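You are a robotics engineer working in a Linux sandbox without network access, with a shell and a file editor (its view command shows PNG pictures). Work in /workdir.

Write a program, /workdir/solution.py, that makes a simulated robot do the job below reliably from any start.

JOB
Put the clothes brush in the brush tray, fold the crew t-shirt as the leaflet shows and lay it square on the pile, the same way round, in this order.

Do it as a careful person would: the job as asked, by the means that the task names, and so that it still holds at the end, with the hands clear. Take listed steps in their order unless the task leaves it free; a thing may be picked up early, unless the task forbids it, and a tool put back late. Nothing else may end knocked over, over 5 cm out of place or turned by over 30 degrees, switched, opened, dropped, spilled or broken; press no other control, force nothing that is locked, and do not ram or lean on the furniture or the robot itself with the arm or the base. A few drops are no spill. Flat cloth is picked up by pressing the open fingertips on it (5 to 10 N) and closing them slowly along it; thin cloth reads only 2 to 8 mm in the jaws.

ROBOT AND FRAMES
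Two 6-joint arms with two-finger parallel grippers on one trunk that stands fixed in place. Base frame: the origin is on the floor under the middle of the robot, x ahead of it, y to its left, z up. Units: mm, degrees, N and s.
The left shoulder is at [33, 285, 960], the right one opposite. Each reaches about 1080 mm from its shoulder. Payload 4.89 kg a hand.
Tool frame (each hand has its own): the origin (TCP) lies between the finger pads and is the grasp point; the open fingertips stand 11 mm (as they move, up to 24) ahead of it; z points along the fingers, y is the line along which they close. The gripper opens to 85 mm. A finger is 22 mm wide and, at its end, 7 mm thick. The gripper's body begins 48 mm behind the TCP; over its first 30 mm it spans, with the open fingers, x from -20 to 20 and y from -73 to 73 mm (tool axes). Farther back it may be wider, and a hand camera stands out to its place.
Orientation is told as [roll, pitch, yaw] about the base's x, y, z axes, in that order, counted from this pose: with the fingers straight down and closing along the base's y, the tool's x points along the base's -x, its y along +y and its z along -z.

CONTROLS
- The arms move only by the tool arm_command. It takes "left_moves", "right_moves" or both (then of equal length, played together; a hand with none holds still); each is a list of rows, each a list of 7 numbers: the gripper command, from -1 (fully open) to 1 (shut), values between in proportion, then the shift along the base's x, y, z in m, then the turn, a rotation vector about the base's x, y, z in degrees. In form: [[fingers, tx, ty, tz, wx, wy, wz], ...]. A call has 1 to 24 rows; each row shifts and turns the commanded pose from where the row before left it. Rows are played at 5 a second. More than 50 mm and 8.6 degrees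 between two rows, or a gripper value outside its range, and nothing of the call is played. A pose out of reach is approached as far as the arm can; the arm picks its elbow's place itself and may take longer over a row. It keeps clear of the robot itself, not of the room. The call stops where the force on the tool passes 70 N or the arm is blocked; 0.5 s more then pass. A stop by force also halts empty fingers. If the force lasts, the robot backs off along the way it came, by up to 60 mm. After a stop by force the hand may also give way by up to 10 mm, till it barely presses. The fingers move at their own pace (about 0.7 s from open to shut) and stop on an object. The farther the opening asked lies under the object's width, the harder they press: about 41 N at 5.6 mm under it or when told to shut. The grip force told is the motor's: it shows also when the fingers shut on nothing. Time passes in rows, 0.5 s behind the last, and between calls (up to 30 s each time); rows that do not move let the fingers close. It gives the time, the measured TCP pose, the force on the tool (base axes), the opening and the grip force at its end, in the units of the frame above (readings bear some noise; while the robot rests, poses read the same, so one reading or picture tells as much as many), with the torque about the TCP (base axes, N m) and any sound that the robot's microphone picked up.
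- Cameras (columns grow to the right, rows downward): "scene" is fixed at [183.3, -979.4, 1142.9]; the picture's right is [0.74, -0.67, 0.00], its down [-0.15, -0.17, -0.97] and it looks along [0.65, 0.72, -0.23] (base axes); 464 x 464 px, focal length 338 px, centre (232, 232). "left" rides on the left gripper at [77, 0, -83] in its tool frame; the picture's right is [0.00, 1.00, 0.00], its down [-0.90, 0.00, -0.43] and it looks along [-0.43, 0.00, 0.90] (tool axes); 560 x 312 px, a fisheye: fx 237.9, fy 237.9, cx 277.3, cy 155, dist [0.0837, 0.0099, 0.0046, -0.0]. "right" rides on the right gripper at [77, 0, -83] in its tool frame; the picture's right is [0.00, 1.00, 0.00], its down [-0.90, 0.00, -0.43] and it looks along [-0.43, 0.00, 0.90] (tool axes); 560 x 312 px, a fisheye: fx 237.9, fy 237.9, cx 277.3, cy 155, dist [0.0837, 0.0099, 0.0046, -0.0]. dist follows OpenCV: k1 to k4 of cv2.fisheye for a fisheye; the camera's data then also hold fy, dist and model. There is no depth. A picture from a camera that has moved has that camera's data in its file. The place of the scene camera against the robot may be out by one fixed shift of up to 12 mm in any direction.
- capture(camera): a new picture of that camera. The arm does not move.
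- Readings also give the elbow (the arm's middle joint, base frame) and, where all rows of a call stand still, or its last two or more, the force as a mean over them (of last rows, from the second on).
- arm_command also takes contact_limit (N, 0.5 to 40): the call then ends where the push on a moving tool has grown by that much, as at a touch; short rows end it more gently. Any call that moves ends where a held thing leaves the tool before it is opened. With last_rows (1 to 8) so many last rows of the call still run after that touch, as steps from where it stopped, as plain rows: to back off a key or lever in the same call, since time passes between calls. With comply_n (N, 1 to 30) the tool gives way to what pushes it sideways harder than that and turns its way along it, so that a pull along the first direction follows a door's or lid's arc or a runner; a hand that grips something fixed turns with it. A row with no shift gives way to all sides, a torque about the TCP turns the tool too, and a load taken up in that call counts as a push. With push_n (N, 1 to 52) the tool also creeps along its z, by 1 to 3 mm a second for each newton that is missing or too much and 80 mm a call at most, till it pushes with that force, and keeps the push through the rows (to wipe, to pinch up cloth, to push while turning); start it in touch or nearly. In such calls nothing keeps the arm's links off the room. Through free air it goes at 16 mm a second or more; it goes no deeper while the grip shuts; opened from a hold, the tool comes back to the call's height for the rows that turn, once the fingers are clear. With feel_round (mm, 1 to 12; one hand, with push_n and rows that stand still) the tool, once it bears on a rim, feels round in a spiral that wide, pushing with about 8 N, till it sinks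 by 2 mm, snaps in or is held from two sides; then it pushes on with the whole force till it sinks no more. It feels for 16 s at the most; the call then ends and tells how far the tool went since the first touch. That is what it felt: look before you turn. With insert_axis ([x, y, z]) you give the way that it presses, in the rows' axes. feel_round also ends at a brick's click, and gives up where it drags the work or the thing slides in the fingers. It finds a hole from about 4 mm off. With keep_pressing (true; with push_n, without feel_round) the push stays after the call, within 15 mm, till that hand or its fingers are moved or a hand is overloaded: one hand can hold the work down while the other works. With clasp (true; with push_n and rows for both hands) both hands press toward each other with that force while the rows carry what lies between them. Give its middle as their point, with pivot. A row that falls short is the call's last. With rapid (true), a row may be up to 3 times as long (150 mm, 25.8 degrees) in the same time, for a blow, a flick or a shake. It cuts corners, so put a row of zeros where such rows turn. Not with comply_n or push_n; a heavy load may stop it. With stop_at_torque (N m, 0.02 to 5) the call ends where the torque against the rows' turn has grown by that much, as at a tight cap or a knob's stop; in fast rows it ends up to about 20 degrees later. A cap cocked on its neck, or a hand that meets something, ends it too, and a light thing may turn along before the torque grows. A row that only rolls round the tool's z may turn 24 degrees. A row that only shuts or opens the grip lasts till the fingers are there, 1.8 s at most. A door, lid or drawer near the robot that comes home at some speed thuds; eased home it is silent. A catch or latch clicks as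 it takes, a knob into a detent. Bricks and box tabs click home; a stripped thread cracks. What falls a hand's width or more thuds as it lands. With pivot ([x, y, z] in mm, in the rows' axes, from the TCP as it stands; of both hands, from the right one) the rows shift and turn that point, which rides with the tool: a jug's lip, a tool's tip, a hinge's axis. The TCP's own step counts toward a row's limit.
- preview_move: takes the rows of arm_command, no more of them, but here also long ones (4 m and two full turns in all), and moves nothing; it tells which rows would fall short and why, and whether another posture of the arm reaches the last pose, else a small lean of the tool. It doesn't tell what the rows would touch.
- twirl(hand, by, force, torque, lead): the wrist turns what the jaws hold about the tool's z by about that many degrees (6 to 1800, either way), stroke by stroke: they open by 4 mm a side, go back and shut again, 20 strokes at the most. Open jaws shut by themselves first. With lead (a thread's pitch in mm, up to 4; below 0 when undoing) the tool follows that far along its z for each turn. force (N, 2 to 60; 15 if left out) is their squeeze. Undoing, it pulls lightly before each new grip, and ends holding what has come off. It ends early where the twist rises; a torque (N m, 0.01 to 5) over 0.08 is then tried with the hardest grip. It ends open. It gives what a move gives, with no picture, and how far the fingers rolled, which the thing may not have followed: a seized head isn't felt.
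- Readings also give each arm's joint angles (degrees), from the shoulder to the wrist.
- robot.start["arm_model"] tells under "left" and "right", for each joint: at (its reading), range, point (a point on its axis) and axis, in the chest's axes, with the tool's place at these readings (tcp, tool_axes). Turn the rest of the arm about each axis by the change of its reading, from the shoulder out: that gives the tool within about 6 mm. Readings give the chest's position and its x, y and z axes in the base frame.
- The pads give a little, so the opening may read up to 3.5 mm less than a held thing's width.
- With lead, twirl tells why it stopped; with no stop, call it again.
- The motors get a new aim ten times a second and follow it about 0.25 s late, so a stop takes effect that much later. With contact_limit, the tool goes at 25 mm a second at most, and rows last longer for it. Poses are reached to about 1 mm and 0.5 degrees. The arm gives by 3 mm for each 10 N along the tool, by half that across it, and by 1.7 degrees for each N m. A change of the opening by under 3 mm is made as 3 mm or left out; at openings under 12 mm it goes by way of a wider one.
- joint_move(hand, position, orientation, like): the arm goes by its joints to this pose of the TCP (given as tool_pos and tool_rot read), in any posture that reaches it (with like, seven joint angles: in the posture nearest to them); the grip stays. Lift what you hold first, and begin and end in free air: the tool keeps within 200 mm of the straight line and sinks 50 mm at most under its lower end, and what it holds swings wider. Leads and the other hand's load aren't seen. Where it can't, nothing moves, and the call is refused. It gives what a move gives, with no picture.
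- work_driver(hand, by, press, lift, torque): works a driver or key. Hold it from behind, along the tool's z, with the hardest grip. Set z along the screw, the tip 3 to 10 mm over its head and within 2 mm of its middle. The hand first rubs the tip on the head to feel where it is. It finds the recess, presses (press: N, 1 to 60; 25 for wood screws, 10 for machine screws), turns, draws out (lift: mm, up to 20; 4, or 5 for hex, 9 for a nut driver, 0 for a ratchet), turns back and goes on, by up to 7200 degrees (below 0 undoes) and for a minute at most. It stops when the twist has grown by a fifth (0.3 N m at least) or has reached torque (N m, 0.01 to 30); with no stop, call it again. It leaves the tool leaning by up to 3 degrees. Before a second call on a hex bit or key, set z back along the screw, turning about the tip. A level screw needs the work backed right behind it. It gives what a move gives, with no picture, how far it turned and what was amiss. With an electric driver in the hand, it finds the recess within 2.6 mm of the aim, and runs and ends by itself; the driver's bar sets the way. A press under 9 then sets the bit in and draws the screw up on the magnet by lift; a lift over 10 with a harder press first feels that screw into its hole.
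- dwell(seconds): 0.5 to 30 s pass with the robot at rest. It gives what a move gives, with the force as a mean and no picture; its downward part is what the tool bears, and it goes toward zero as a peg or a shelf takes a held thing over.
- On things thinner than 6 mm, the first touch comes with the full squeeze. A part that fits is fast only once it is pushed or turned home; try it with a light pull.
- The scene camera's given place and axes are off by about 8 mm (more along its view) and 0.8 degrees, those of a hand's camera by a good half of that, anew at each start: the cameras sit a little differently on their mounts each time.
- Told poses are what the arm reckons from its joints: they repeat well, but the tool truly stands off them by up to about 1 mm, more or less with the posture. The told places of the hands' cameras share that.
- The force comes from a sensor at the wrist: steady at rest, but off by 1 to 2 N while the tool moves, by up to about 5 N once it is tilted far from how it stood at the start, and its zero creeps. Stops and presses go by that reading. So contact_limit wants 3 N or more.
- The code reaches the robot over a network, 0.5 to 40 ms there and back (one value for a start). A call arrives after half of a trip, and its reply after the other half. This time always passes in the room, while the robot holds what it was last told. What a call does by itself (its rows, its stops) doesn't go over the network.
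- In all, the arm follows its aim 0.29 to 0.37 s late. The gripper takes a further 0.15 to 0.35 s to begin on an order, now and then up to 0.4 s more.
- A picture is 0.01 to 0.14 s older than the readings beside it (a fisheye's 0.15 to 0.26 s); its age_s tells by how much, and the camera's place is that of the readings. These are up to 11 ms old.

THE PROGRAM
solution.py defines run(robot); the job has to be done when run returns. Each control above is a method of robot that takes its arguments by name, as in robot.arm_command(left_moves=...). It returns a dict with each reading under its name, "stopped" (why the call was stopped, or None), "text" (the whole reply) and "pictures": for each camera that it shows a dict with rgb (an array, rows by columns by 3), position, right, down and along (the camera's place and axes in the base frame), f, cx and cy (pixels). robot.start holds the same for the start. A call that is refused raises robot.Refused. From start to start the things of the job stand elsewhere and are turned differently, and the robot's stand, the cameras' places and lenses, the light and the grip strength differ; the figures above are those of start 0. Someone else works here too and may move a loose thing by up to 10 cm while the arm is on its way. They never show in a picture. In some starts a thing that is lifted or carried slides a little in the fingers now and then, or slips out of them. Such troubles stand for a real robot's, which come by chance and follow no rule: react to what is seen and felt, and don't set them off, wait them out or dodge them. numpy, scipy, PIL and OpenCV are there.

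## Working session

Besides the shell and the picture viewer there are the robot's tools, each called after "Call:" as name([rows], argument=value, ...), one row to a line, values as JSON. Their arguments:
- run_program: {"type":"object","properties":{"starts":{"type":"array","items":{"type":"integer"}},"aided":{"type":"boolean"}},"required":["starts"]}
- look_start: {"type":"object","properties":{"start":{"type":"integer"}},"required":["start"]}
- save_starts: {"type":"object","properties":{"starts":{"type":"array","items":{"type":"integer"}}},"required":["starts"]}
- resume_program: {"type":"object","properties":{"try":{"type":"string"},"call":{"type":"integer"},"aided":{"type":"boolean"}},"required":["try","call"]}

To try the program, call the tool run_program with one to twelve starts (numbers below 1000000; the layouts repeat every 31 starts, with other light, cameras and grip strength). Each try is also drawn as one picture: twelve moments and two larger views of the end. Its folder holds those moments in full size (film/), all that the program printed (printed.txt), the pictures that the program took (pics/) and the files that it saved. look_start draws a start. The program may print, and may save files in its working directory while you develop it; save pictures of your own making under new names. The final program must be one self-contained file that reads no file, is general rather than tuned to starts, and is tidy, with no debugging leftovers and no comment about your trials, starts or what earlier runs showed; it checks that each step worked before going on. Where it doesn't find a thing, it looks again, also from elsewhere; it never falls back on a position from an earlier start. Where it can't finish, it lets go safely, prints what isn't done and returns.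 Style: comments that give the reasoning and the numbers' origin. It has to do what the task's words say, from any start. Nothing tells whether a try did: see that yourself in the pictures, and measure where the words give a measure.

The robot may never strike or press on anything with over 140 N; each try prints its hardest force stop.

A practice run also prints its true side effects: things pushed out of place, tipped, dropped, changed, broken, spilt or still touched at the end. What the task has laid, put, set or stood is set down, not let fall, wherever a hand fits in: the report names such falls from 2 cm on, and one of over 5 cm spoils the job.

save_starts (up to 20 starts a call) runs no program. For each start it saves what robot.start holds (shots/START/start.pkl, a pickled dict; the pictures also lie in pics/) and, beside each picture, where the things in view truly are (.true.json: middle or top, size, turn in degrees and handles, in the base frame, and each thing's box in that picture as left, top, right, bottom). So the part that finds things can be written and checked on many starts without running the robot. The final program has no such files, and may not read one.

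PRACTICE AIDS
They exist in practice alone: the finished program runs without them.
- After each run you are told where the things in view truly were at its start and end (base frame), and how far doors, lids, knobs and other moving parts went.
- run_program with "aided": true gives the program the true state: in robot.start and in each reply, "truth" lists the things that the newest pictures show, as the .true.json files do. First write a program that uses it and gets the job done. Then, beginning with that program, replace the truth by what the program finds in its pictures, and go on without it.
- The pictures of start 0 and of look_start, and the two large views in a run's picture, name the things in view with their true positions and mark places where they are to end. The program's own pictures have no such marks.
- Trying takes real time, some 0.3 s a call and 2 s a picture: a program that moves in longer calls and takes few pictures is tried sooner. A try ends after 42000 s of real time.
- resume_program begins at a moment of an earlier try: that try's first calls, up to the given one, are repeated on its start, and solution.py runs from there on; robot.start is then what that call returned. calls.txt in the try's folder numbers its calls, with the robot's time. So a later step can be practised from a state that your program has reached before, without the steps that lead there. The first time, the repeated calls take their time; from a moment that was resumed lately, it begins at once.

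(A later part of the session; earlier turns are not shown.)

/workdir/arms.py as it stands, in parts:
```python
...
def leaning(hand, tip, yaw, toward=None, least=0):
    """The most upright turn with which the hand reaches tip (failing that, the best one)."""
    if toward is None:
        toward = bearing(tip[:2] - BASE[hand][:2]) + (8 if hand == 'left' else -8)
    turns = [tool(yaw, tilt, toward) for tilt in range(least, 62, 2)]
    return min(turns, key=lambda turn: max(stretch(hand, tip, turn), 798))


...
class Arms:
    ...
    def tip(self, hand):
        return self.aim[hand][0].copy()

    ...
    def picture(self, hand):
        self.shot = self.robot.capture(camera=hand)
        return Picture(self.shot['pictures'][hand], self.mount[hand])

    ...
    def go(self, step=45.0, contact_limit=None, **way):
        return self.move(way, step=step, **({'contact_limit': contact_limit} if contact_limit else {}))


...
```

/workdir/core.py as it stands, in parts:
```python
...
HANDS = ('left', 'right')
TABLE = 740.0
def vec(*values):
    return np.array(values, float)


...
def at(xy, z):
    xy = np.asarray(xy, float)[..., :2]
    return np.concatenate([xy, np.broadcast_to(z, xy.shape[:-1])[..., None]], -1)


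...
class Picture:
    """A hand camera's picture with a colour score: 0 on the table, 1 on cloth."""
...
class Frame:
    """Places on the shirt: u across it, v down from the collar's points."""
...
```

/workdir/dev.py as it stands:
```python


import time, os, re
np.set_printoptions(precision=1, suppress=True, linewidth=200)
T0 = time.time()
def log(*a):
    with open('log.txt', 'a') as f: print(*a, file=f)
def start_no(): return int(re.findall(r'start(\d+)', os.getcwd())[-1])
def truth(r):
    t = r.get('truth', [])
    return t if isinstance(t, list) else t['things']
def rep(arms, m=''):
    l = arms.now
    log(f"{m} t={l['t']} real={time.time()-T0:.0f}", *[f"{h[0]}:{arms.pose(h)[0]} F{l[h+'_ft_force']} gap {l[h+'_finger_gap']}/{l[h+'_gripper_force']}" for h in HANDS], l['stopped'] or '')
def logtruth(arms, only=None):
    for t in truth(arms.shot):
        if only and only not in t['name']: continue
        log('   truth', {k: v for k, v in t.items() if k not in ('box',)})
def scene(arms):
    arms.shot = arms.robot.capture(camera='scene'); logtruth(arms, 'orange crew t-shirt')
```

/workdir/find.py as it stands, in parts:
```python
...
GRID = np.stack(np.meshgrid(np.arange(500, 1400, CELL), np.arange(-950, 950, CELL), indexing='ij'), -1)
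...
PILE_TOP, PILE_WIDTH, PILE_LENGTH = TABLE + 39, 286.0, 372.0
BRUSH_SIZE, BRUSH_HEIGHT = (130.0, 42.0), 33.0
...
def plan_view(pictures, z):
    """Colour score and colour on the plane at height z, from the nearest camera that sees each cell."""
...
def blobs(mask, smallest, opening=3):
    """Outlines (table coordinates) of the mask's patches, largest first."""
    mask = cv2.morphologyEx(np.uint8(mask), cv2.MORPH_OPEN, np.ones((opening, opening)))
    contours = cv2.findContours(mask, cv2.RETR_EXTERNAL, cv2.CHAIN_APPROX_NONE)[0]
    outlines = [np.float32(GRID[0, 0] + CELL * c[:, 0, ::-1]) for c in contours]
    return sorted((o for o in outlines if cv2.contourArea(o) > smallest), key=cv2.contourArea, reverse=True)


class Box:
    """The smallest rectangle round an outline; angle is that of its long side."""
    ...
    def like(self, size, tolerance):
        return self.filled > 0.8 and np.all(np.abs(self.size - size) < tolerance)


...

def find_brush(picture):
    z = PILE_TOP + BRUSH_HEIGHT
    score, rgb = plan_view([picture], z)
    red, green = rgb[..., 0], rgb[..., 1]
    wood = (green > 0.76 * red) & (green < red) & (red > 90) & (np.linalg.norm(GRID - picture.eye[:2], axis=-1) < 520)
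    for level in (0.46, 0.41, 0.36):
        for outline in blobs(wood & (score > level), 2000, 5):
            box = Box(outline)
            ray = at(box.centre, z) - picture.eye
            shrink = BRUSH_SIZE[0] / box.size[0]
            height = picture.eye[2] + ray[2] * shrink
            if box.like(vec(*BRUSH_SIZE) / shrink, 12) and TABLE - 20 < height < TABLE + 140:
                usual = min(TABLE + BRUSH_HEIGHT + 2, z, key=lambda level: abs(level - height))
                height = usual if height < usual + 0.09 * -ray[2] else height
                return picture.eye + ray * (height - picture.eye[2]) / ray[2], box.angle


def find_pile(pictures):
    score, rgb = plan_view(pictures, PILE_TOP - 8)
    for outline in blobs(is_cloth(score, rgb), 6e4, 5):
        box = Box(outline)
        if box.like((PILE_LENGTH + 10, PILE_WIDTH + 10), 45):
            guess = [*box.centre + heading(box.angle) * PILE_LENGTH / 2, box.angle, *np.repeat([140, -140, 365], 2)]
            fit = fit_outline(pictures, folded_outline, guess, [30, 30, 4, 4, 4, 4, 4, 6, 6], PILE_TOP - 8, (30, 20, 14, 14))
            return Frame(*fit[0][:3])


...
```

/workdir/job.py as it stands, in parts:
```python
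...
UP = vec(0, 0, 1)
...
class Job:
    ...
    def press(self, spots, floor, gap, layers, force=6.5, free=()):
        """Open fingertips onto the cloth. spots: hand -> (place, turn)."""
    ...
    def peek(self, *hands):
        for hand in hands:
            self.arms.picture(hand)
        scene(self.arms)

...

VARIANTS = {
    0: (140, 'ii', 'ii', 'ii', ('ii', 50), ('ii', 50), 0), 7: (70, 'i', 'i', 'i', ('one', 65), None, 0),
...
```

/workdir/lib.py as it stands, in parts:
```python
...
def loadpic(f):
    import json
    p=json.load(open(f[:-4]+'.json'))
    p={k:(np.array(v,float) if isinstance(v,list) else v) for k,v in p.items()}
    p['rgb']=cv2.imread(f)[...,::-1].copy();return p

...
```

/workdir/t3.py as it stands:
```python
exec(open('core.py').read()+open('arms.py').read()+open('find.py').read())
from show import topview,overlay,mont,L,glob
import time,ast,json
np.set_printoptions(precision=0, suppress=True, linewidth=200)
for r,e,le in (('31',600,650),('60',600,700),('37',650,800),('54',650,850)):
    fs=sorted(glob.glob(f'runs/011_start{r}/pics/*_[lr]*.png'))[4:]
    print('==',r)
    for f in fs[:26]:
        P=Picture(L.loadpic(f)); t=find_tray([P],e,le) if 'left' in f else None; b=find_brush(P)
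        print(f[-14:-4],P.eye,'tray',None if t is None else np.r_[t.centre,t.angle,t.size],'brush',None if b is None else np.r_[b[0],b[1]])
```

View /workdir/v/a.png

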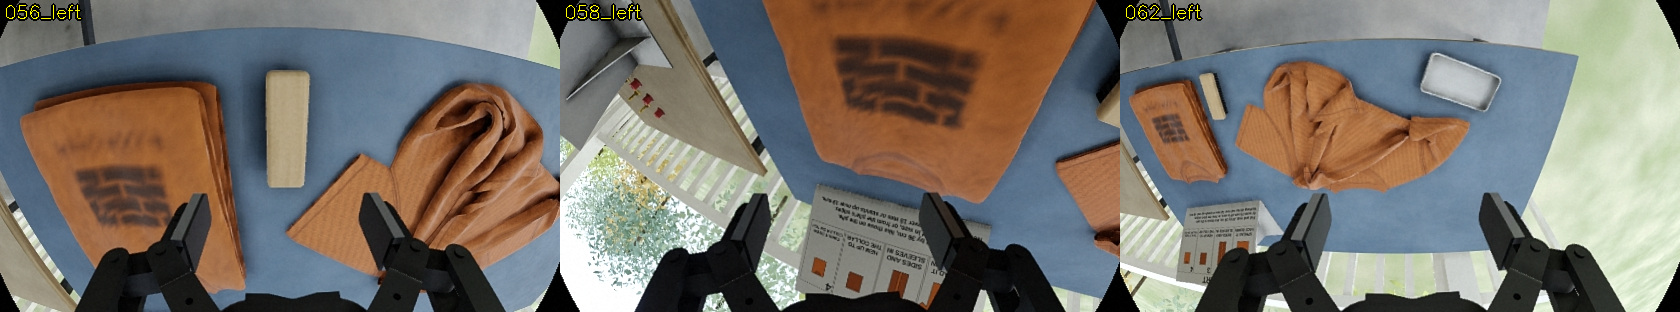

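```bash
cd /workdir; python3 - <<'E'
s=open('find.py').read()
a=s.index('def find_brush'); b=s.index('def find_pile')
s=s[:a]+'''def find_brush(picture):
    z = PILE_TOP + BRUSH_HEIGHT
    score, rgb = plan_view([picture], z)
    red, green = rgb[..., 0], rgb[..., 1]
    wood = (green > 0.76 * red) & (green < red) & (red > 90)
    wood &= np.linalg.norm(GRID - picture.eye[:2], axis=-1) < 1.15 * (picture.eye[2] - z)
    found = []
    for rank, level in enumerate((0.46, 0.41, 0.36)):
        for outline in blobs(wood & (score > level), 1500, 5):
            box = Box(outline)
            ray = at(box.centre, z) - picture.eye
            shrink = BRUSH_SIZE[0] / box.size[0]
            height = picture.eye[2] + ray[2] * shrink
            if box.like(vec(*BRUSH_SIZE) / shrink, 12) and TABLE - 20 < height < TABLE + 140:
                usual = min(TABLE + BRUSH_HEIGHT + 2, z, key=lambda level: abs(level - height))
                height = usual if height < usual + 0.09 * -ray[2] else height
                found.append((np.hypot(*ray[:2]) + 10 * rank, picture.eye + ray * (height - picture.eye[2]) / ray[2], box.angle))
    return min(found, key=lambda item: item[0])[1:] if found else None


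'''+s[b:]
open('find.py','w').write(s)
E
cat > q1.py <<'E'


def run(robot):
    job = Job(robot); arms = job.arms; n = start_no() % 4
    c = next(t for t in truth(robot.start) if 'orange' in t['name'])['centre']
    neck = Frame(1043 + c[0] - 845, 62 + c[1] - 15, 1.3)
    shoulder, tab = neck(-157, 64), at(neck(137.5, 106), TABLE + 28)
    tab_turn = leaning('right', tab, neck.angle, neck.angle + 19, least=25)
    yaw = neck.angle + 12
    job.press({'left': (shoulder, leaning('left', at(shoulder, TABLE), yaw, yaw, least=20)), 'right': (tab, tab_turn)}, TABLE, 40, 2, 6.5, ('right',))
    def step(dz, gap=None):
        arms.go(**{h: (arms.tip(h) + dz * UP, None, gap) for h in HANDS}); rep(arms, f'step {dz} {gap}')
    if n == 0:
        step(0.6, 0); step(0.6); step(0.6)
    if n == 1:
        step(1.2, 0); step(0); step(0)
    if n == 2:
        step(0.6, 20); step(0.6, 0); step(0.6)
    if n == 3:
        step(0, 14); step(1.0, 0); step(0.6)
    step(3); step(10); step(40)
    job.peek(*HANDS)
E
python3 - <<'E'
s=open('/workdir/job.py').read()
open('/workdir/job_only.py','w').write(s[:s.index('VARIANTS = {')])
E
sh mk.sh find.py dev.py job_only.py q1.py; python3 t3.py | grep -c "brush \["; python3 - <<'E'
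import os;os.chdir('/workdir')
exec(open('core.py').read()+open('arms.py').read()+open('find.py').read())
from show import L
print(find_brush(Picture(L.loadpic('runs/012_start23/pics/056_left.png'))))
E
```

```text
59
(array([ 756.04455725, -117.68527919,  775.        ]), 0.0)
```

Call:
run_program(starts=[0,1,2,3,4,5,14,7], aided=true)

```text
start 0: the program crashed; ended at 10 s after 4 calls; force stops 0; side effects: crew tee is still touched; picture: runs/015_start0/film.png
truly, at the start (base frame, mm): clothes brush middle [821.0, -484.0, 796.0], turned -78.0 degrees; crew tray top [726.0, 347.0, 744.0], turned 8.0 degrees; orange crew t-shirt middle [845.0, 15.0, 749.0], its own corners (two of the hem, then the upper outer ends) [[927.0, -86.0, 775.0], [772.0, 81.0, 765.0], [892.0, -300.0, 741.0], [832.0, 367.0, 741.0]], the middle of its top edge [1032.0, 58.0, 742.0], 50% lying open; brush tray middle [726.0, 347.0, 751.0], turned 8.0 degrees
truly, at the end (base frame, mm): clothes brush middle [821.0, -484.0, 796.0], turned -78.0 degrees; crew tray top [726.0, 347.0, 744.0], turned 8.0 degrees; orange crew t-shirt middle [847.0, 18.0, 749.0], its own corners (two of the hem, then the upper outer ends) [[927.0, -78.0, 777.0], [772.0, 82.0, 766.0], [900.0, -295.0, 741.0], [850.0, 365.0, 741.0]], the middle of its top edge [1026.0, 69.0, 742.0], 49% lying open; brush tray middle [726.0, 347.0, 751.0], turned 8.0 degrees; folded crew t-shirt middle [838.0, -491.0, 749.0], turned -91.0 degrees; folded crew t-shirt middle [833.0, -496.0, 769.0], turned -88.0 degrees
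Traceback (most recent call last):
  File "solution.py", line 947, in run
    step(0.6, 0); step(0.6); step(0.6)
    ~~~~^^^^^^^^
  File "solution.py", line 945, in step
    arms.go(**{h: (arms.tip(h) + dz * UP, None, gap) for h in HANDS}); rep(arms, f'step {dz} {gap}')
    ~~~~~~~^^^^^^^^^^^^^^^^^^^^^^^^^^^^^^^^^^^^^^^^^^^^^^^^^^^^^^^^^^
  File "solution.py", line 263, in go
    return self.move(way, step=step, **({'contact_limit': contact_limit} if contact_limit else {}))
           ~~~~~~~~~^^^^^^^^^^^^^^^^^^^^^^^^^^^^^^^^^^^^^^^^^^^^^^^^^^^^^^^^^^^^^^^^^^^^^^^^^^^^^^^
  File "solution.py", line 252, in move
    self.now = self.robot.arm_command(**{hand + '_moves': rows[hand][first:first + size] for hand in hands},
               ~~~~~~~~~~~~~~~~~~~~~~^^^^^^^^^^^^^^^^^^^^^^^^^^^^^^^^^^^^^^^^^^^^^^^^^^^^^^^^^^^^^^^^^^^^^^^
Refused: the controller broke the call off; the robot may have moved

start 1: the program ran to its end; ended at 12 s after 12 calls; force stops 0; side effects: crew tee is still touched; picture: runs/015_start1/film.png
truly, at the start (base frame, mm): clothes brush middle [838.0, -384.0, 796.0], turned -85.0 degrees; crew tray top [698.0, 391.0, 744.0], turned -21.0 degrees; orange crew t-shirt middle [845.0, 115.0, 749.0], its own corners (two of the hem, then the upper outer ends) [[927.0, 14.0, 775.0], [772.0, 181.0, 765.0], [892.0, -200.0, 741.0], [832.0, 467.0, 741.0]], the middle of its top edge [1032.0, 158.0, 742.0], 50% lying open; brush tray middle [698.0, 391.0, 751.0], turned -21.0 degrees
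truly, at the end (base frame, mm): crew tray top [698.0, 391.0, 744.0], turned -21.0 degrees; orange crew t-shirt middle [849.0, 120.0, 753.0], its own corners (two of the hem, then the upper outer ends) [[927.0, 20.0, 830.0], [770.0, 187.0, 767.0], [902.0, -193.0, 741.0], [870.0, 461.0, 741.0]], the middle of its top edge [1029.0, 171.0, 752.0], 48% lying open; brush tray middle [698.0, 391.0, 751.0], turned -21.0 degrees; folded crew t-shirt middle [853.0, -399.0, 749.0], turned -98.0 degrees; folded crew t-shirt middle [848.0, -397.0, 769.0], turned -95.0 degrees

start 2: the program crashed; ended at 16 s after 6 calls; force stops 0; side effects: crew tee is still touched; picture: runs/015_start2/film.png
truly, at the start (base frame, mm): clothes brush middle [843.0, -310.0, 796.0], turned -86.0 degrees; crew tray top [677.0, 456.0, 744.0], turned -1.0 degrees; orange crew t-shirt middle [845.0, 215.0, 749.0], its own corners (two of the hem, then the upper outer ends) [[927.0, 114.0, 775.0], [772.0, 281.0, 765.0], [892.0, -100.0, 741.0], [833.0, 567.0, 741.0]], the middle of its top edge [1032.0, 258.0, 742.0], 50% lying open; brush tray middle [677.0, 456.0, 751.0], turned -1.0 degrees
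truly, at the end (base frame, mm): clothes brush middle [843.0, -310.0, 796.0], turned -86.0 degrees; crew tray top [677.0, 456.0, 744.0], turned -1.0 degrees; orange crew t-shirt middle [846.0, 215.0, 749.0], its own corners (two of the hem, then the upper outer ends) [[928.0, 113.0, 775.0], [772.0, 282.0, 766.0], [892.0, -99.0, 741.0], [840.0, 566.0, 741.0]], the middle of its top edge [1029.0, 261.0, 742.0], 49% lying open; brush tray middle [677.0, 456.0, 751.0], turned -1.0 degrees; folded crew t-shirt middle [858.0, -325.0, 749.0], turned -99.0 degrees; folded crew t-shirt middle [853.0, -323.0, 769.0], turned -96.0 degrees
Traceback (most recent call last):
  File "solution.py", line 951, in run
    step(0.6, 20); step(0.6, 0); step(0.6)
    ~~~~^^^^^^^^^
  File "solution.py", line 945, in step
    arms.go(**{h: (arms.tip(h) + dz * UP, None, gap) for h in HANDS}); rep(arms, f'step {dz} {gap}')
    ~~~~~~~^^^^^^^^^^^^^^^^^^^^^^^^^^^^^^^^^^^^^^^^^^^^^^^^^^^^^^^^^^
  File "solution.py", line 263, in go
    return self.move(way, step=step, **({'contact_limit': contact_limit} if contact_limit else {}))
           ~~~~~~~~~^^^^^^^^^^^^^^^^^^^^^^^^^^^^^^^^^^^^^^^^^^^^^^^^^^^^^^^^^^^^^^^^^^^^^^^^^^^^^^^
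  File "solution.py", line 252, in move
    self.now = self.robot.arm_command(**{hand + '_moves': rows[hand][first:first + size] for hand in hands},
               ~~~~~~~~~~~~~~~~~~~~~~^^^^^^^^^^^^^^^^^^^^^^^^^^^^^^^^^^^^^^^^^^^^^^^^^^^^^^^^^^^^^^^^^^^^^^^
Refused: the controller broke the call off; the robot may have moved

start 3: the program ran to its end; ended at 16 s after 13 calls; force stops 0; side effects: crew tee is still touched; picture: runs/015_start3/film.png
truly, at the start (base frame, mm): clothes brush middle [850.0, -380.0, 796.0], turned -81.0 degrees; crew tray top [694.0, 403.0, 744.0], turned -16.0 degrees; orange crew t-shirt middle [845.0, 115.0, 749.0], its own corners (two of the hem, then the upper outer ends) [[927.0, 14.0, 775.0], [772.0, 181.0, 765.0], [892.0, -200.0, 741.0], [832.0, 467.0, 741.0]], the middle of its top edge [1032.0, 158.0, 742.0], 50% lying open; brush tray middle [694.0, 403.0, 751.0], turned -16.0 degrees; folded crew t-shirt middle [861.0, -393.0, 769.0], turned -92.0 degrees; folded crew t-shirt middle [866.0, -392.0, 749.0], turned -94.0 degrees
truly, at the end (base frame, mm): clothes brush middle [850.0, -380.0, 796.0], turned -81.0 degrees; crew tray top [694.0, 403.0, 744.0], turned -16.0 degrees; orange crew t-shirt middle [850.0, 120.0, 753.0], its own corners (two of the hem, then the upper outer ends) [[927.0, 20.0, 830.0], [771.0, 186.0, 766.0], [902.0, -193.0, 741.0], [870.0, 461.0, 741.0]], the middle of its top edge [1028.0, 170.0, 751.0], 48% lying open; brush tray middle [694.0, 403.0, 751.0], turned -16.0 degrees; folded crew t-shirt middle [866.0, -392.0, 749.0], turned -94.0 degrees; folded crew t-shirt middle [861.0, -393.0, 769.0], turned -92.0 degrees

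start 4: the simulator could not run this start; take another

start 5: the program ran to its end; ended at 12 s after 13 calls; force stops 0; side effects: crew tee is still touched; picture: runs/015_start5/film.png
truly, at the start (base frame, mm): clothes brush middle [846.0, -402.0, 796.0], turned -69.0 degrees; crew tray top [697.0, 404.0, 744.0], turned -22.0 degrees; orange crew t-shirt middle [845.0, 115.0, 749.0], its own corners (two of the hem, then the upper outer ends) [[927.0, 14.0, 775.0], [772.0, 181.0, 765.0], [892.0, -200.0, 741.0], [832.0, 467.0, 741.0]], the middle of its top edge [1032.0, 158.0, 742.0], 50% lying open; brush tray middle [697.0, 404.0, 751.0], turned -22.0 degrees
truly, at the end (base frame, mm): clothes brush middle [846.0, -402.0, 796.0], turned -69.0 degrees; crew tray top [697.0, 404.0, 744.0], turned -22.0 degrees; orange crew t-shirt middle [849.0, 120.0, 753.0], its own corners (two of the hem, then the upper outer ends) [[927.0, 21.0, 829.0], [771.0, 186.0, 766.0], [902.0, -193.0, 741.0], [867.0, 462.0, 741.0]], the middle of its top edge [1028.0, 170.0, 751.0], 48% lying open; brush tray middle [697.0, 404.0, 751.0], turned -22.0 degrees; folded crew t-shirt middle [859.0, -412.0, 769.0], turned -80.0 degrees; folded crew t-shirt middle [861.0, -400.0, 749.0], turned -82.0 degrees

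start 14: the program crashed; ended at 12 s after 4 calls; force stops 0; side effects: crew tee is still touched; picture: runs/015_start14/film.png
truly, at the start (base frame, mm): clothes brush middle [859.0, -419.0, 796.0], turned -72.0 degrees; crew tray top [677.0, 416.0, 744.0], turned -6.0 degrees; orange crew t-shirt middle [845.0, 115.0, 749.0], its own corners (two of the hem, then the upper outer ends) [[927.0, 14.0, 775.0], [772.0, 181.0, 765.0], [892.0, -200.0, 741.0], [832.0, 467.0, 741.0]], the middle of its top edge [1032.0, 158.0, 742.0], 50% lying open; brush tray middle [677.0, 416.0, 751.0], turned -6.0 degrees
truly, at the end (base frame, mm): clothes brush middle [859.0, -419.0, 796.0], turned -72.0 degrees; crew tray top [677.0, 416.0, 744.0], turned -6.0 degrees; orange crew t-shirt middle [846.0, 115.0, 749.0], its own corners (two of the hem, then the upper outer ends) [[928.0, 13.0, 774.0], [772.0, 182.0, 766.0], [892.0, -199.0, 741.0], [840.0, 466.0, 741.0]], the middle of its top edge [1029.0, 160.0, 742.0], 49% lying open; brush tray middle [677.0, 416.0, 751.0], turned -6.0 degrees
Traceback (most recent call last):
  File "solution.py", line 951, in run
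    step(0.6, 20); step(0.6, 0); step(0.6)
    ~~~~^^^^^^^^^
  File "solution.py", line 945, in step
    arms.go(**{h: (arms.tip(h) + dz * UP, None, gap) for h in HANDS}); rep(arms, f'step {dz} {gap}')
    ~~~~~~~^^^^^^^^^^^^^^^^^^^^^^^^^^^^^^^^^^^^^^^^^^^^^^^^^^^^^^^^^^
  File "solution.py", line 263, in go
    return self.move(way, step=step, **({'contact_limit': contact_limit} if contact_limit else {}))
           ~~~~~~~~~^^^^^^^^^^^^^^^^^^^^^^^^^^^^^^^^^^^^^^^^^^^^^^^^^^^^^^^^^^^^^^^^^^^^^^^^^^^^^^^
  File "solution.py", line 252, in move
    self.now = self.robot.arm_command(**{hand + '_moves': rows[hand][first:first + size] for hand in hands},
               ~~~~~~~~~~~~~~~~~~~~~~^^^^^^^^^^^^^^^^^^^^^^^^^^^^^^^^^^^^^^^^^^^^^^^^^^^^^^^^^^^^^^^^^^^^^^^
Refused: the controller broke the call off; the robot may have moved

start 7: the simulator could not run this start; take another
```

```bash
cd /workdir; for s in 0 4 1 5 2 14 3 7; do echo == $s; grep -v truth runs/015_start$s/log.txt | tail -7 | sed -E 's/l:\[[^]]*\] //; s/r:\[[^]]*\] //' | cut -c1-150; done
```

```text
== 0
  press t=4.2 real=103 F[0.7, -0.3, 1.1] gap 40.4/0.0 F[1.1, -1.4, 0.2] gap 40.4/0.1 
  press t=5.0 real=154 F[0.8, 0.0, 3.7] gap 40.4/0.7 F[0.6, -1.3, 0.2] gap 40.4/0.1 
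== 4
  press t=6.6 real=99 F[-1.0, -0.6, 1.8] gap 40.3/0.1 F[0.1, -0.2, 1.3] gap 39.7/0.1 
  press t=7.5 real=182 F[-1.5, -0.7, 6.1] gap 40.3/0.8 F[0.2, -0.3, 1.1] gap 39.7/0.1 
== 1
  press t=5.4 real=148 F[0.4, 0.2, 5.1] gap 40.3/0.3 F[0.0, -0.4, 0.4] gap 40.3/0.0 
step 1.2 0 t=6.9 real=352 F[-1.0, 0.0, 6.0] gap 3.7/13.0 F[0.3, 0.0, 0.3] gap 2.2/37.0 
step 0 None t=7.8 real=495 F[-0.9, 0.4, 5.9] gap 3.7/12.7 F[0.2, 0.0, 0.4] gap 2.2/36.5 
step 0 None t=8.7 real=600 F[-0.9, 0.2, 5.7] gap 3.7/13.0 F[0.2, 0.0, 0.3] gap 2.2/36.7 
step 3 None t=9.6 real=673 F[0.2, 0.0, 1.8] gap 3.7/13.2 F[0.0, 0.1, 0.0] gap 2.2/36.6 
step 10 None t=10.6 real=743 F[0.0, -0.1, 0.0] gap 3.7/12.0 F[0.4, -0.2, -0.6] gap 2.2/36.5 
step 40 None t=11.5 real=826 F[0.0, -0.1, 0.0] gap 3.7/11.5 F[0.1, 0.0, -0.1] gap 2.2/37.1 
== 5
  press t=6.3 real=214 F[-1.0, -0.3, 5.9] gap 40.0/0.5 F[-0.7, -1.4, 0.1] gap 40.0/0.0 
step 1.2 0 t=7.8 real=431 F[0.1, 0.7, 6.8] gap 3.6/15.4 F[-0.8, -1.4, 0.1] gap 2.3/42.0 
step 0 None t=8.7 real=576 F[0.1, 0.9, 6.8] gap 3.6/15.2 F[-0.6, -1.2, 0.1] gap 2.3/41.5 
step 0 None t=9.5 real=649 F[0.0, 1.1, 6.8] gap 3.6/15.2 F[-0.8, -1.1, 0.1] gap 2.3/42.0 
step 3 None t=10.4 real=713 F[0.0, -0.2, 3.2] gap 3.6/14.7 F[-0.7, -1.2, -0.5] gap 2.3/41.6 
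step 10 None t=11.2 real=776 F[-0.1, -0.1, -0.4] gap 3.6/14.6 F[-1.0, -0.7, -0.7] gap 2.3/41.9 
step 40 None t=12.2 real=866 F[-0.2, -0.6, -0.1] gap 3.6/14.4 F[-0.2, -0.8, -0.6] gap 2.3/41.9 
== 2
  press t=8.4 real=64 F[-0.5, 0.4, 0.6] gap 40.0/0.1 F[0.1, -0.9, 0.6] gap 40.0/0.1 
  press t=9.2 real=124 F[-1.0, 0.3, 3.7] gap 40.3/0.7 F[0.3, -0.6, 0.4] gap 40.0/0.1 
  press t=10.0 real=202 F[-1.4, 0.3, 5.6] gap 40.3/0.6 F[0.1, -0.6, 0.6] gap 40.0/0.1 
== 14
  press t=4.6 real=98 F[-0.5, 1.1, 4.2] gap 40.2/0.1 F[-0.4, -0.4, -0.6] gap 39.9/0.1 
  press t=5.5 real=155 F[-0.2, 1.5, 5.2] gap 40.2/0.4 F[-0.4, -0.2, -0.3] gap 39.9/0.1 
== 3
  press t=5.8 real=266 F[-0.9, -0.5, 4.5] gap 40.4/0.2 F[-0.3, -0.6, 0.5] gap 40.4/0.1 
step 0 14 t=11.4 real=827 F[-0.8, 0.0, 8.0] gap 11.6/2.0 F[-0.3, -0.5, 0.3] gap 14.4/0.0 
step 1.0 0 t=13.0 real=928 F[-0.6, 0.5, 5.8] gap 4.0/8.4 F[-0.1, -0.8, 0.3] gap 2.4/34.8 
step 0.6 None t=13.8 real=960 F[-1.3, 0.3, 4.7] gap 4.0/8.5 F[-0.4, -0.8, 0.4] gap 2.4/35.0 
step 3 None t=14.6 real=980 F[-0.7, 0.0, 0.4] gap 4.0/8.0 F[-0.4, -1.1, -0.2] gap 2.4/35.4 
step 10 None t=15.4 real=1001 F[-0.5, -0.3, -0.7] gap 3.6/7.2 F[-1.2, -1.5, -0.3] gap 2.4/35.1 
step 40 None t=16.3 real=1024 F[-1.0, -1.0, -1.0] gap 3.6/7.3 F[-1.0, -0.6, 0.6] gap 2.4/35.2 
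== 7
  press t=4.5 real=102 F[-0.2, -0.1, 1.5] gap 40.3/0.0 F[-1.1, 1.1, 0.7] gap 40.3/0.2 
  press t=5.4 real=195 F[-0.8, 0.6, 5.3] gap 40.3/0.7 F[-0.9, 1.2, 0.5] gap 40.3/0.1 
```

```bash
cd /workdir && ls && wc -l core.py arms.py find.py job.py dev.py && cat core.py arms.py
```

```text
arms.py
core.py
dev.py
find.py
flags.py
job.py
job_only.py
last.py
lib.py
main.py
mk.sh
mock.py
mock2.py
mont.py
oldlib.py
pics
q1.py
runs
shots
show.py
solution.py
start0
steps.py
t1.py
t2.py
t3.py
top.py
v
  152 core.py
  117 arms.py
  177 find.py
  500 job.py
   20 dev.py
  966 total
import math
import numpy as np
import cv2
from scipy.optimize import least_squares
from scipy.spatial.transform import Rotation

HANDS = ('left', 'right')
TABLE = 740.0


def vec(*values):
    return np.array(values, float)


def heading(degrees):
    return vec(math.cos(math.radians(degrees)), math.sin(math.radians(degrees)))


def bearing(direction):
    return math.degrees(math.atan2(direction[1], direction[0]))


def at(xy, z):
    xy = np.asarray(xy, float)[..., :2]
    return np.concatenate([xy, np.broadcast_to(z, xy.shape[:-1])[..., None]], -1)


# ---------------------------------------------------------------- pictures

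class Picture:
    """A hand camera's picture with a colour score: 0 on the table, 1 on cloth."""

    def __init__(self, data, mount=np.zeros(6)):
        self.data = data
        told = np.transpose([data['right'], data['down'], data['along']])
        self.axes = told @ Rotation.from_rotvec(mount[:3], degrees=True).as_matrix()
        self.eye = data['position'] + told @ mount[3:]
        self.rgb = cv2.GaussianBlur(data['rgb'].astype(np.float32), (0, 0), 0.6)
        red, green, blue = np.moveaxis(self.rgb, -1, 0)
        warmth = (red - blue) / (red + blue + 6)
        lit = self.rgb.max(-1) > 50
        cold = warmth[lit & (warmth < -0.07)]
        warm = warmth[lit & (warmth > 0.35) & (green < 0.75 * red)]
        table = np.median(cold) if cold.size > 500 else -0.22
        cloth = np.median(warm) if warm.size > 500 else 0.58
        self.score = ((warmth - table) / (cloth - table)).astype(np.float32)

    def pixel(self, points):
        d = self.data
        x, y, z = np.moveaxis((np.asarray(points, float) - self.eye) @ self.axes, -1, 0)
        r = np.maximum(np.hypot(x, y), 1e-9)
        angle = np.arctan2(r, z)
        scale = angle * np.polyval([*d['dist'][::-1], 1], angle ** 2) / r
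        return np.stack([d['cx'] + d['f'] * x * scale, d['cy'] + d['fy'] * y * scale], -1)

    def sample(self, image, points):
        """The image's values at a 2-D array of points; NaN outside the picture."""
        uv = self.pixel(points).astype(np.float32)
        return cv2.remap(image, uv[..., 0], uv[..., 1], cv2.INTER_LINEAR,
                         borderMode=cv2.BORDER_CONSTANT, borderValue=[math.nan] * 3)


def edge_offsets(picture, points, normals, z, span):
    """How far along each normal cloth gives way to bare table (NaN where it doesn't)."""
    steps = np.arange(-span - 9, span + 10, 1.0)
    s = picture.sample(picture.score, at(points[:, None] + steps[:, None] * normals[:, None], z))
    before, inner, outer, after = s[:, :-19], s[:, 9:-10], s[:, 10:-9], s[:, 19:]
    hit = (before > 0.7) & (inner >= 0.5) & (outer < 0.5) & (after < 0.2)
    offsets = steps[9:-10] + (inner - 0.5) / np.maximum(inner - outer, 1e-6)
    offsets = np.where(hit, offsets, np.inf)
    best = offsets[np.arange(len(points)), np.abs(offsets).argmin(1)]
    return np.where(np.isfinite(best), best, np.nan)


def along_outline(corners, counts):
    points, normals = [], []
    for a, b, n in zip(corners, corners[1:], counts):
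        d = (b - a) / np.linalg.norm(b - a)
        points.append(a + (np.arange(n)[:, None] + 0.5) / max(n, 1) * (b - a))
        normals.append(np.tile([d[1], -d[0]], (n, 1)))
    return np.concatenate(points), np.concatenate(normals)


def fit_outline(pictures, outline, guess, doubt, z, spans=(60, 45, 30, 20, 14, 14), hidden=None):
    guess, doubt = np.array(guess, float), np.array(doubt, float)
    p = guess.copy()
    counts = np.ceil(np.linalg.norm(np.diff(outline(p), axis=0), axis=1) / 6).astype(int)
    for span in spans:
        points, normals = along_outline(outline(p), counts)
        slopes = np.stack([((along_outline(outline(p + e), counts)[0] - points) * normals).sum(1) / 0.1
                           for e in np.eye(len(p)) * 0.1], 1)
        offsets = np.stack([edge_offsets(pic, points, normals, z, span) for pic in pictures])
        nearness = np.stack([np.linalg.norm(at(points, z) - pic.eye, axis=1) ** -4 for pic in pictures])
        nearness = nearness / nearness.max(0) * np.isfinite(offsets)
        seen = nearness.sum(0) > 0
        if hidden:
            seen &= ~hidden(points)
        offset = np.nansum(offsets * nearness, 0) / np.maximum(nearness.sum(0), 1e-9)
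        step = np.zeros(len(p))
        for _ in range(5):
            miss = offset - slopes @ step
            w = seen / (1 + (miss / (span / 4)) ** 2) / 10 ** 2
            step = np.linalg.solve(slopes.T @ (slopes * w[:, None]) + np.diag(doubt ** -2),
                                   slopes.T @ (w * offset) + (guess - p) / doubt ** 2)
        p += step
    miss = np.where(seen, offset - slopes @ step, np.nan)
    return p, points + normals * np.nan_to_num(offset)[:, None], miss


# ---------------------------------------------------------------- the shirt's shape

LENGTH, HALF = 677.0, 248.0
TOP_EDGE = [(0, 21), (35, 18), (60, 11), (78, 0), (92, 15), (145, 37), (207, 62), (365, 148)]
CUFF_LOW, ARMPIT = (297, 272), (HALF, 255)


class Frame:
    """Places on the shirt: u across it, v down from the collar's points."""

    def __init__(self, x, y, angle):
        self.origin, self.angle = vec(x, y), angle
        self.up, self.across = heading(angle), heading(angle - 90)

    def __call__(self, u, v):
        return self.origin + np.multiply.outer(u, self.across) - np.multiply.outer(v, self.up)

    def of(self, xy):
        rel = np.asarray(xy)[..., :2] - self.origin
        return vec(rel @ self.across, -rel @ self.up)


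def top_edge(u):
    return float(np.interp(abs(u), *zip(*TOP_EDGE)))


def shoulders(u_far, u_near):
    inner = [(u, v) for u, v in TOP_EDGE if u < 100]
    return [(u_far, top_edge(u_far)), *inner[:0:-1], *[(-u, v) for u, v in inner], (u_near, top_edge(u_near))]


def spread_outline(p):
    far_top, far_hem, near_hem, length, du, dv = p[3:]
    corners = [(far_hem, length), *shoulders(far_top, -TOP_EDGE[-2][0]),
               (-TOP_EDGE[-1][0] - du, TOP_EDGE[-1][1] + dv), (-CUFF_LOW[0] - du, CUFF_LOW[1] + dv),
               (-ARMPIT[0], ARMPIT[1]), (near_hem, length), (far_hem, length)]
    return Frame(*p[:3])(*np.transpose(corners))


def folded_outline(p):
    far_top, far_end, near_top, near_end, far_length, near_length = p[3:]
    corners = [(far_end, far_length), *shoulders(far_top, near_top), (near_end, near_length), (far_end, far_length)]
    return Frame(*p[:3])(*np.transpose(corners))


# ---------------------------------------------------------------- arms

TIP = 23.0
BASE = {'left': vec(60, 420, 960), 'right': vec(60, -420, 960)}
DOWN = np.diag([-1.0, 1.0, -1.0])
CAMERA = vec(77, 0, -83)


class GiveUp(Exception):
    pass


def tool(yaw=0.0, tilt=0.0, toward=0.0):
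    """Fingers down, closing along y turned by yaw; then the tips swung by tilt toward a bearing."""
    swing = Rotation.from_rotvec(at(heading(toward - 90), 0.0) * tilt, degrees=True)
    return (swing * Rotation.from_euler('z', yaw, degrees=True)).as_matrix() @ DOWN


def stretch(hand, tip, turn):
    wrist = np.asarray(tip, float) - (TIP + 242) * turn[:, 2] - BASE[hand]
    side = 1 if hand == 'left' else -1
    plane = bearing(wrist) + side * math.degrees(math.asin(134 / max(np.hypot(*wrist[:2]), 135)))
    normal = at(heading(plane + 90), 0.0)
    link = np.cross(turn[:, 2], normal)
    return np.linalg.norm(wrist - normal * (wrist @ normal) - 100 * link / np.linalg.norm(link))


def reaches(hand, tip, turn):
    return stretch(hand, tip, turn) <= 805


def leaning(hand, tip, yaw, toward=None, least=0):
    """The most upright turn with which the hand reaches tip (failing that, the best one)."""
    if toward is None:
        toward = bearing(tip[:2] - BASE[hand][:2]) + (8 if hand == 'left' else -8)
    turns = [tool(yaw, tilt, toward) for tilt in range(least, 62, 2)]
    return min(turns, key=lambda turn: max(stretch(hand, tip, turn), 798))


def eased(hand, tip, turn):
    """The turn, with the fingers swung away from the shoulder as far as the reach needs."""
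    away = at(heading(bearing(tip[:2] - BASE[hand][:2]) - 90), 0.0)
    turns = [Rotation.from_rotvec(away * tilt, degrees=True).as_matrix() @ turn for tilt in range(0, 26)]
    return min(turns, key=lambda turn: max(stretch(hand, tip, turn), 808))


class Arms:
    def __init__(self, robot):
        self.robot, self.now = robot, robot.start
        self.aim = {hand: self.pose(hand) for hand in HANDS}
        self.jaw = {hand: (0.0 if self.now[hand + '_gripper_force'] > 2 else self.gap(hand)) for hand in HANDS}
        self.mount = {hand: np.zeros(6) for hand in HANDS}

    def pose(self, hand):
        turn = Rotation.from_euler('xyz', self.now[hand + '_tool_rot'], degrees=True).as_matrix() @ DOWN
        return vec(*self.now[hand + '_tool_pos']) + TIP * turn[:, 2], turn

    def tip(self, hand):
        return self.aim[hand][0].copy()

    def turn(self, hand):
        return self.aim[hand][1]

    def gap(self, hand):
        return self.now[hand + '_finger_gap']

    def force(self, hand):
        return vec(*self.now[hand + '_ft_force'])

    def picture(self, hand):
        self.shot = self.robot.capture(camera=hand)
        return Picture(self.shot['pictures'][hand], self.mount[hand])

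    def move(self, *ways, step=45.0, **options):
        """Each way maps a hand to (tip, turn, gap); None keeps a value. Returns why it stopped, or None."""
        hands = [hand for hand in HANDS if any(hand in way for way in ways)]
        rows = {hand: [] for hand in hands}
        for way in ways:
            count, legs = 1, {}
            for hand in hands:
                tip, turn, gap = (*way.get(hand, ()), None, None, None)[:3]
                old_tip, old_turn = self.aim[hand]
                tip = old_tip if tip is None else np.asarray(tip, float)
                turn = eased(hand, tip, old_turn if turn is None else turn)
                shift = tip - old_tip - TIP * (turn[:, 2] - old_turn[:, 2])
                spin = Rotation.from_matrix(turn @ old_turn.T).as_rotvec(degrees=True)
                count = max(count, math.ceil(np.linalg.norm(shift) / way.get('step', step)),
                            math.ceil(np.linalg.norm(spin) / 8.4))
                self.aim[hand] = tip, turn
                self.jaw[hand] = self.jaw[hand] if gap is None else gap
                legs[hand] = shift / 1000, spin
            for hand, (shift, spin) in legs.items():
                fingers = float(np.clip(1 - self.jaw[hand] / 42.5, -1, 1))
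                rows[hand] += [[fingers, *map(float, shift / count), *map(float, spin / count)]] * count
        total = len(rows[hands[0]])
        size = math.ceil(total / math.ceil(total / 14))
        for first in range(0, total, size):
            self.now = self.robot.arm_command(**{hand + '_moves': rows[hand][first:first + size] for hand in hands},
                                              **options)
            if self.now['stopped']:
                break
        for hand in hands:
            if self.now['stopped'] or np.linalg.norm(self.pose(hand)[0] - self.aim[hand][0]) > 9:
                log('   !off', hand, (self.now['stopped'] or '')[:90], self.aim[hand][0], self.pose(hand)[0])
                self.aim[hand] = self.pose(hand)
        return self.now['stopped']

    def go(self, step=45.0, contact_limit=None, **way):
        return self.move(way, step=step, **({'contact_limit': contact_limit} if contact_limit else {}))


def eye_at(eye, yaw, tilt):
    """Hand pose that puts the camera at eye, the open fingers swung by tilt toward the picture's bottom."""
    turn = tool(yaw, tilt, yaw)
    return eye - turn @ CAMERA + TIP * turn[:, 2], turn, 85
```

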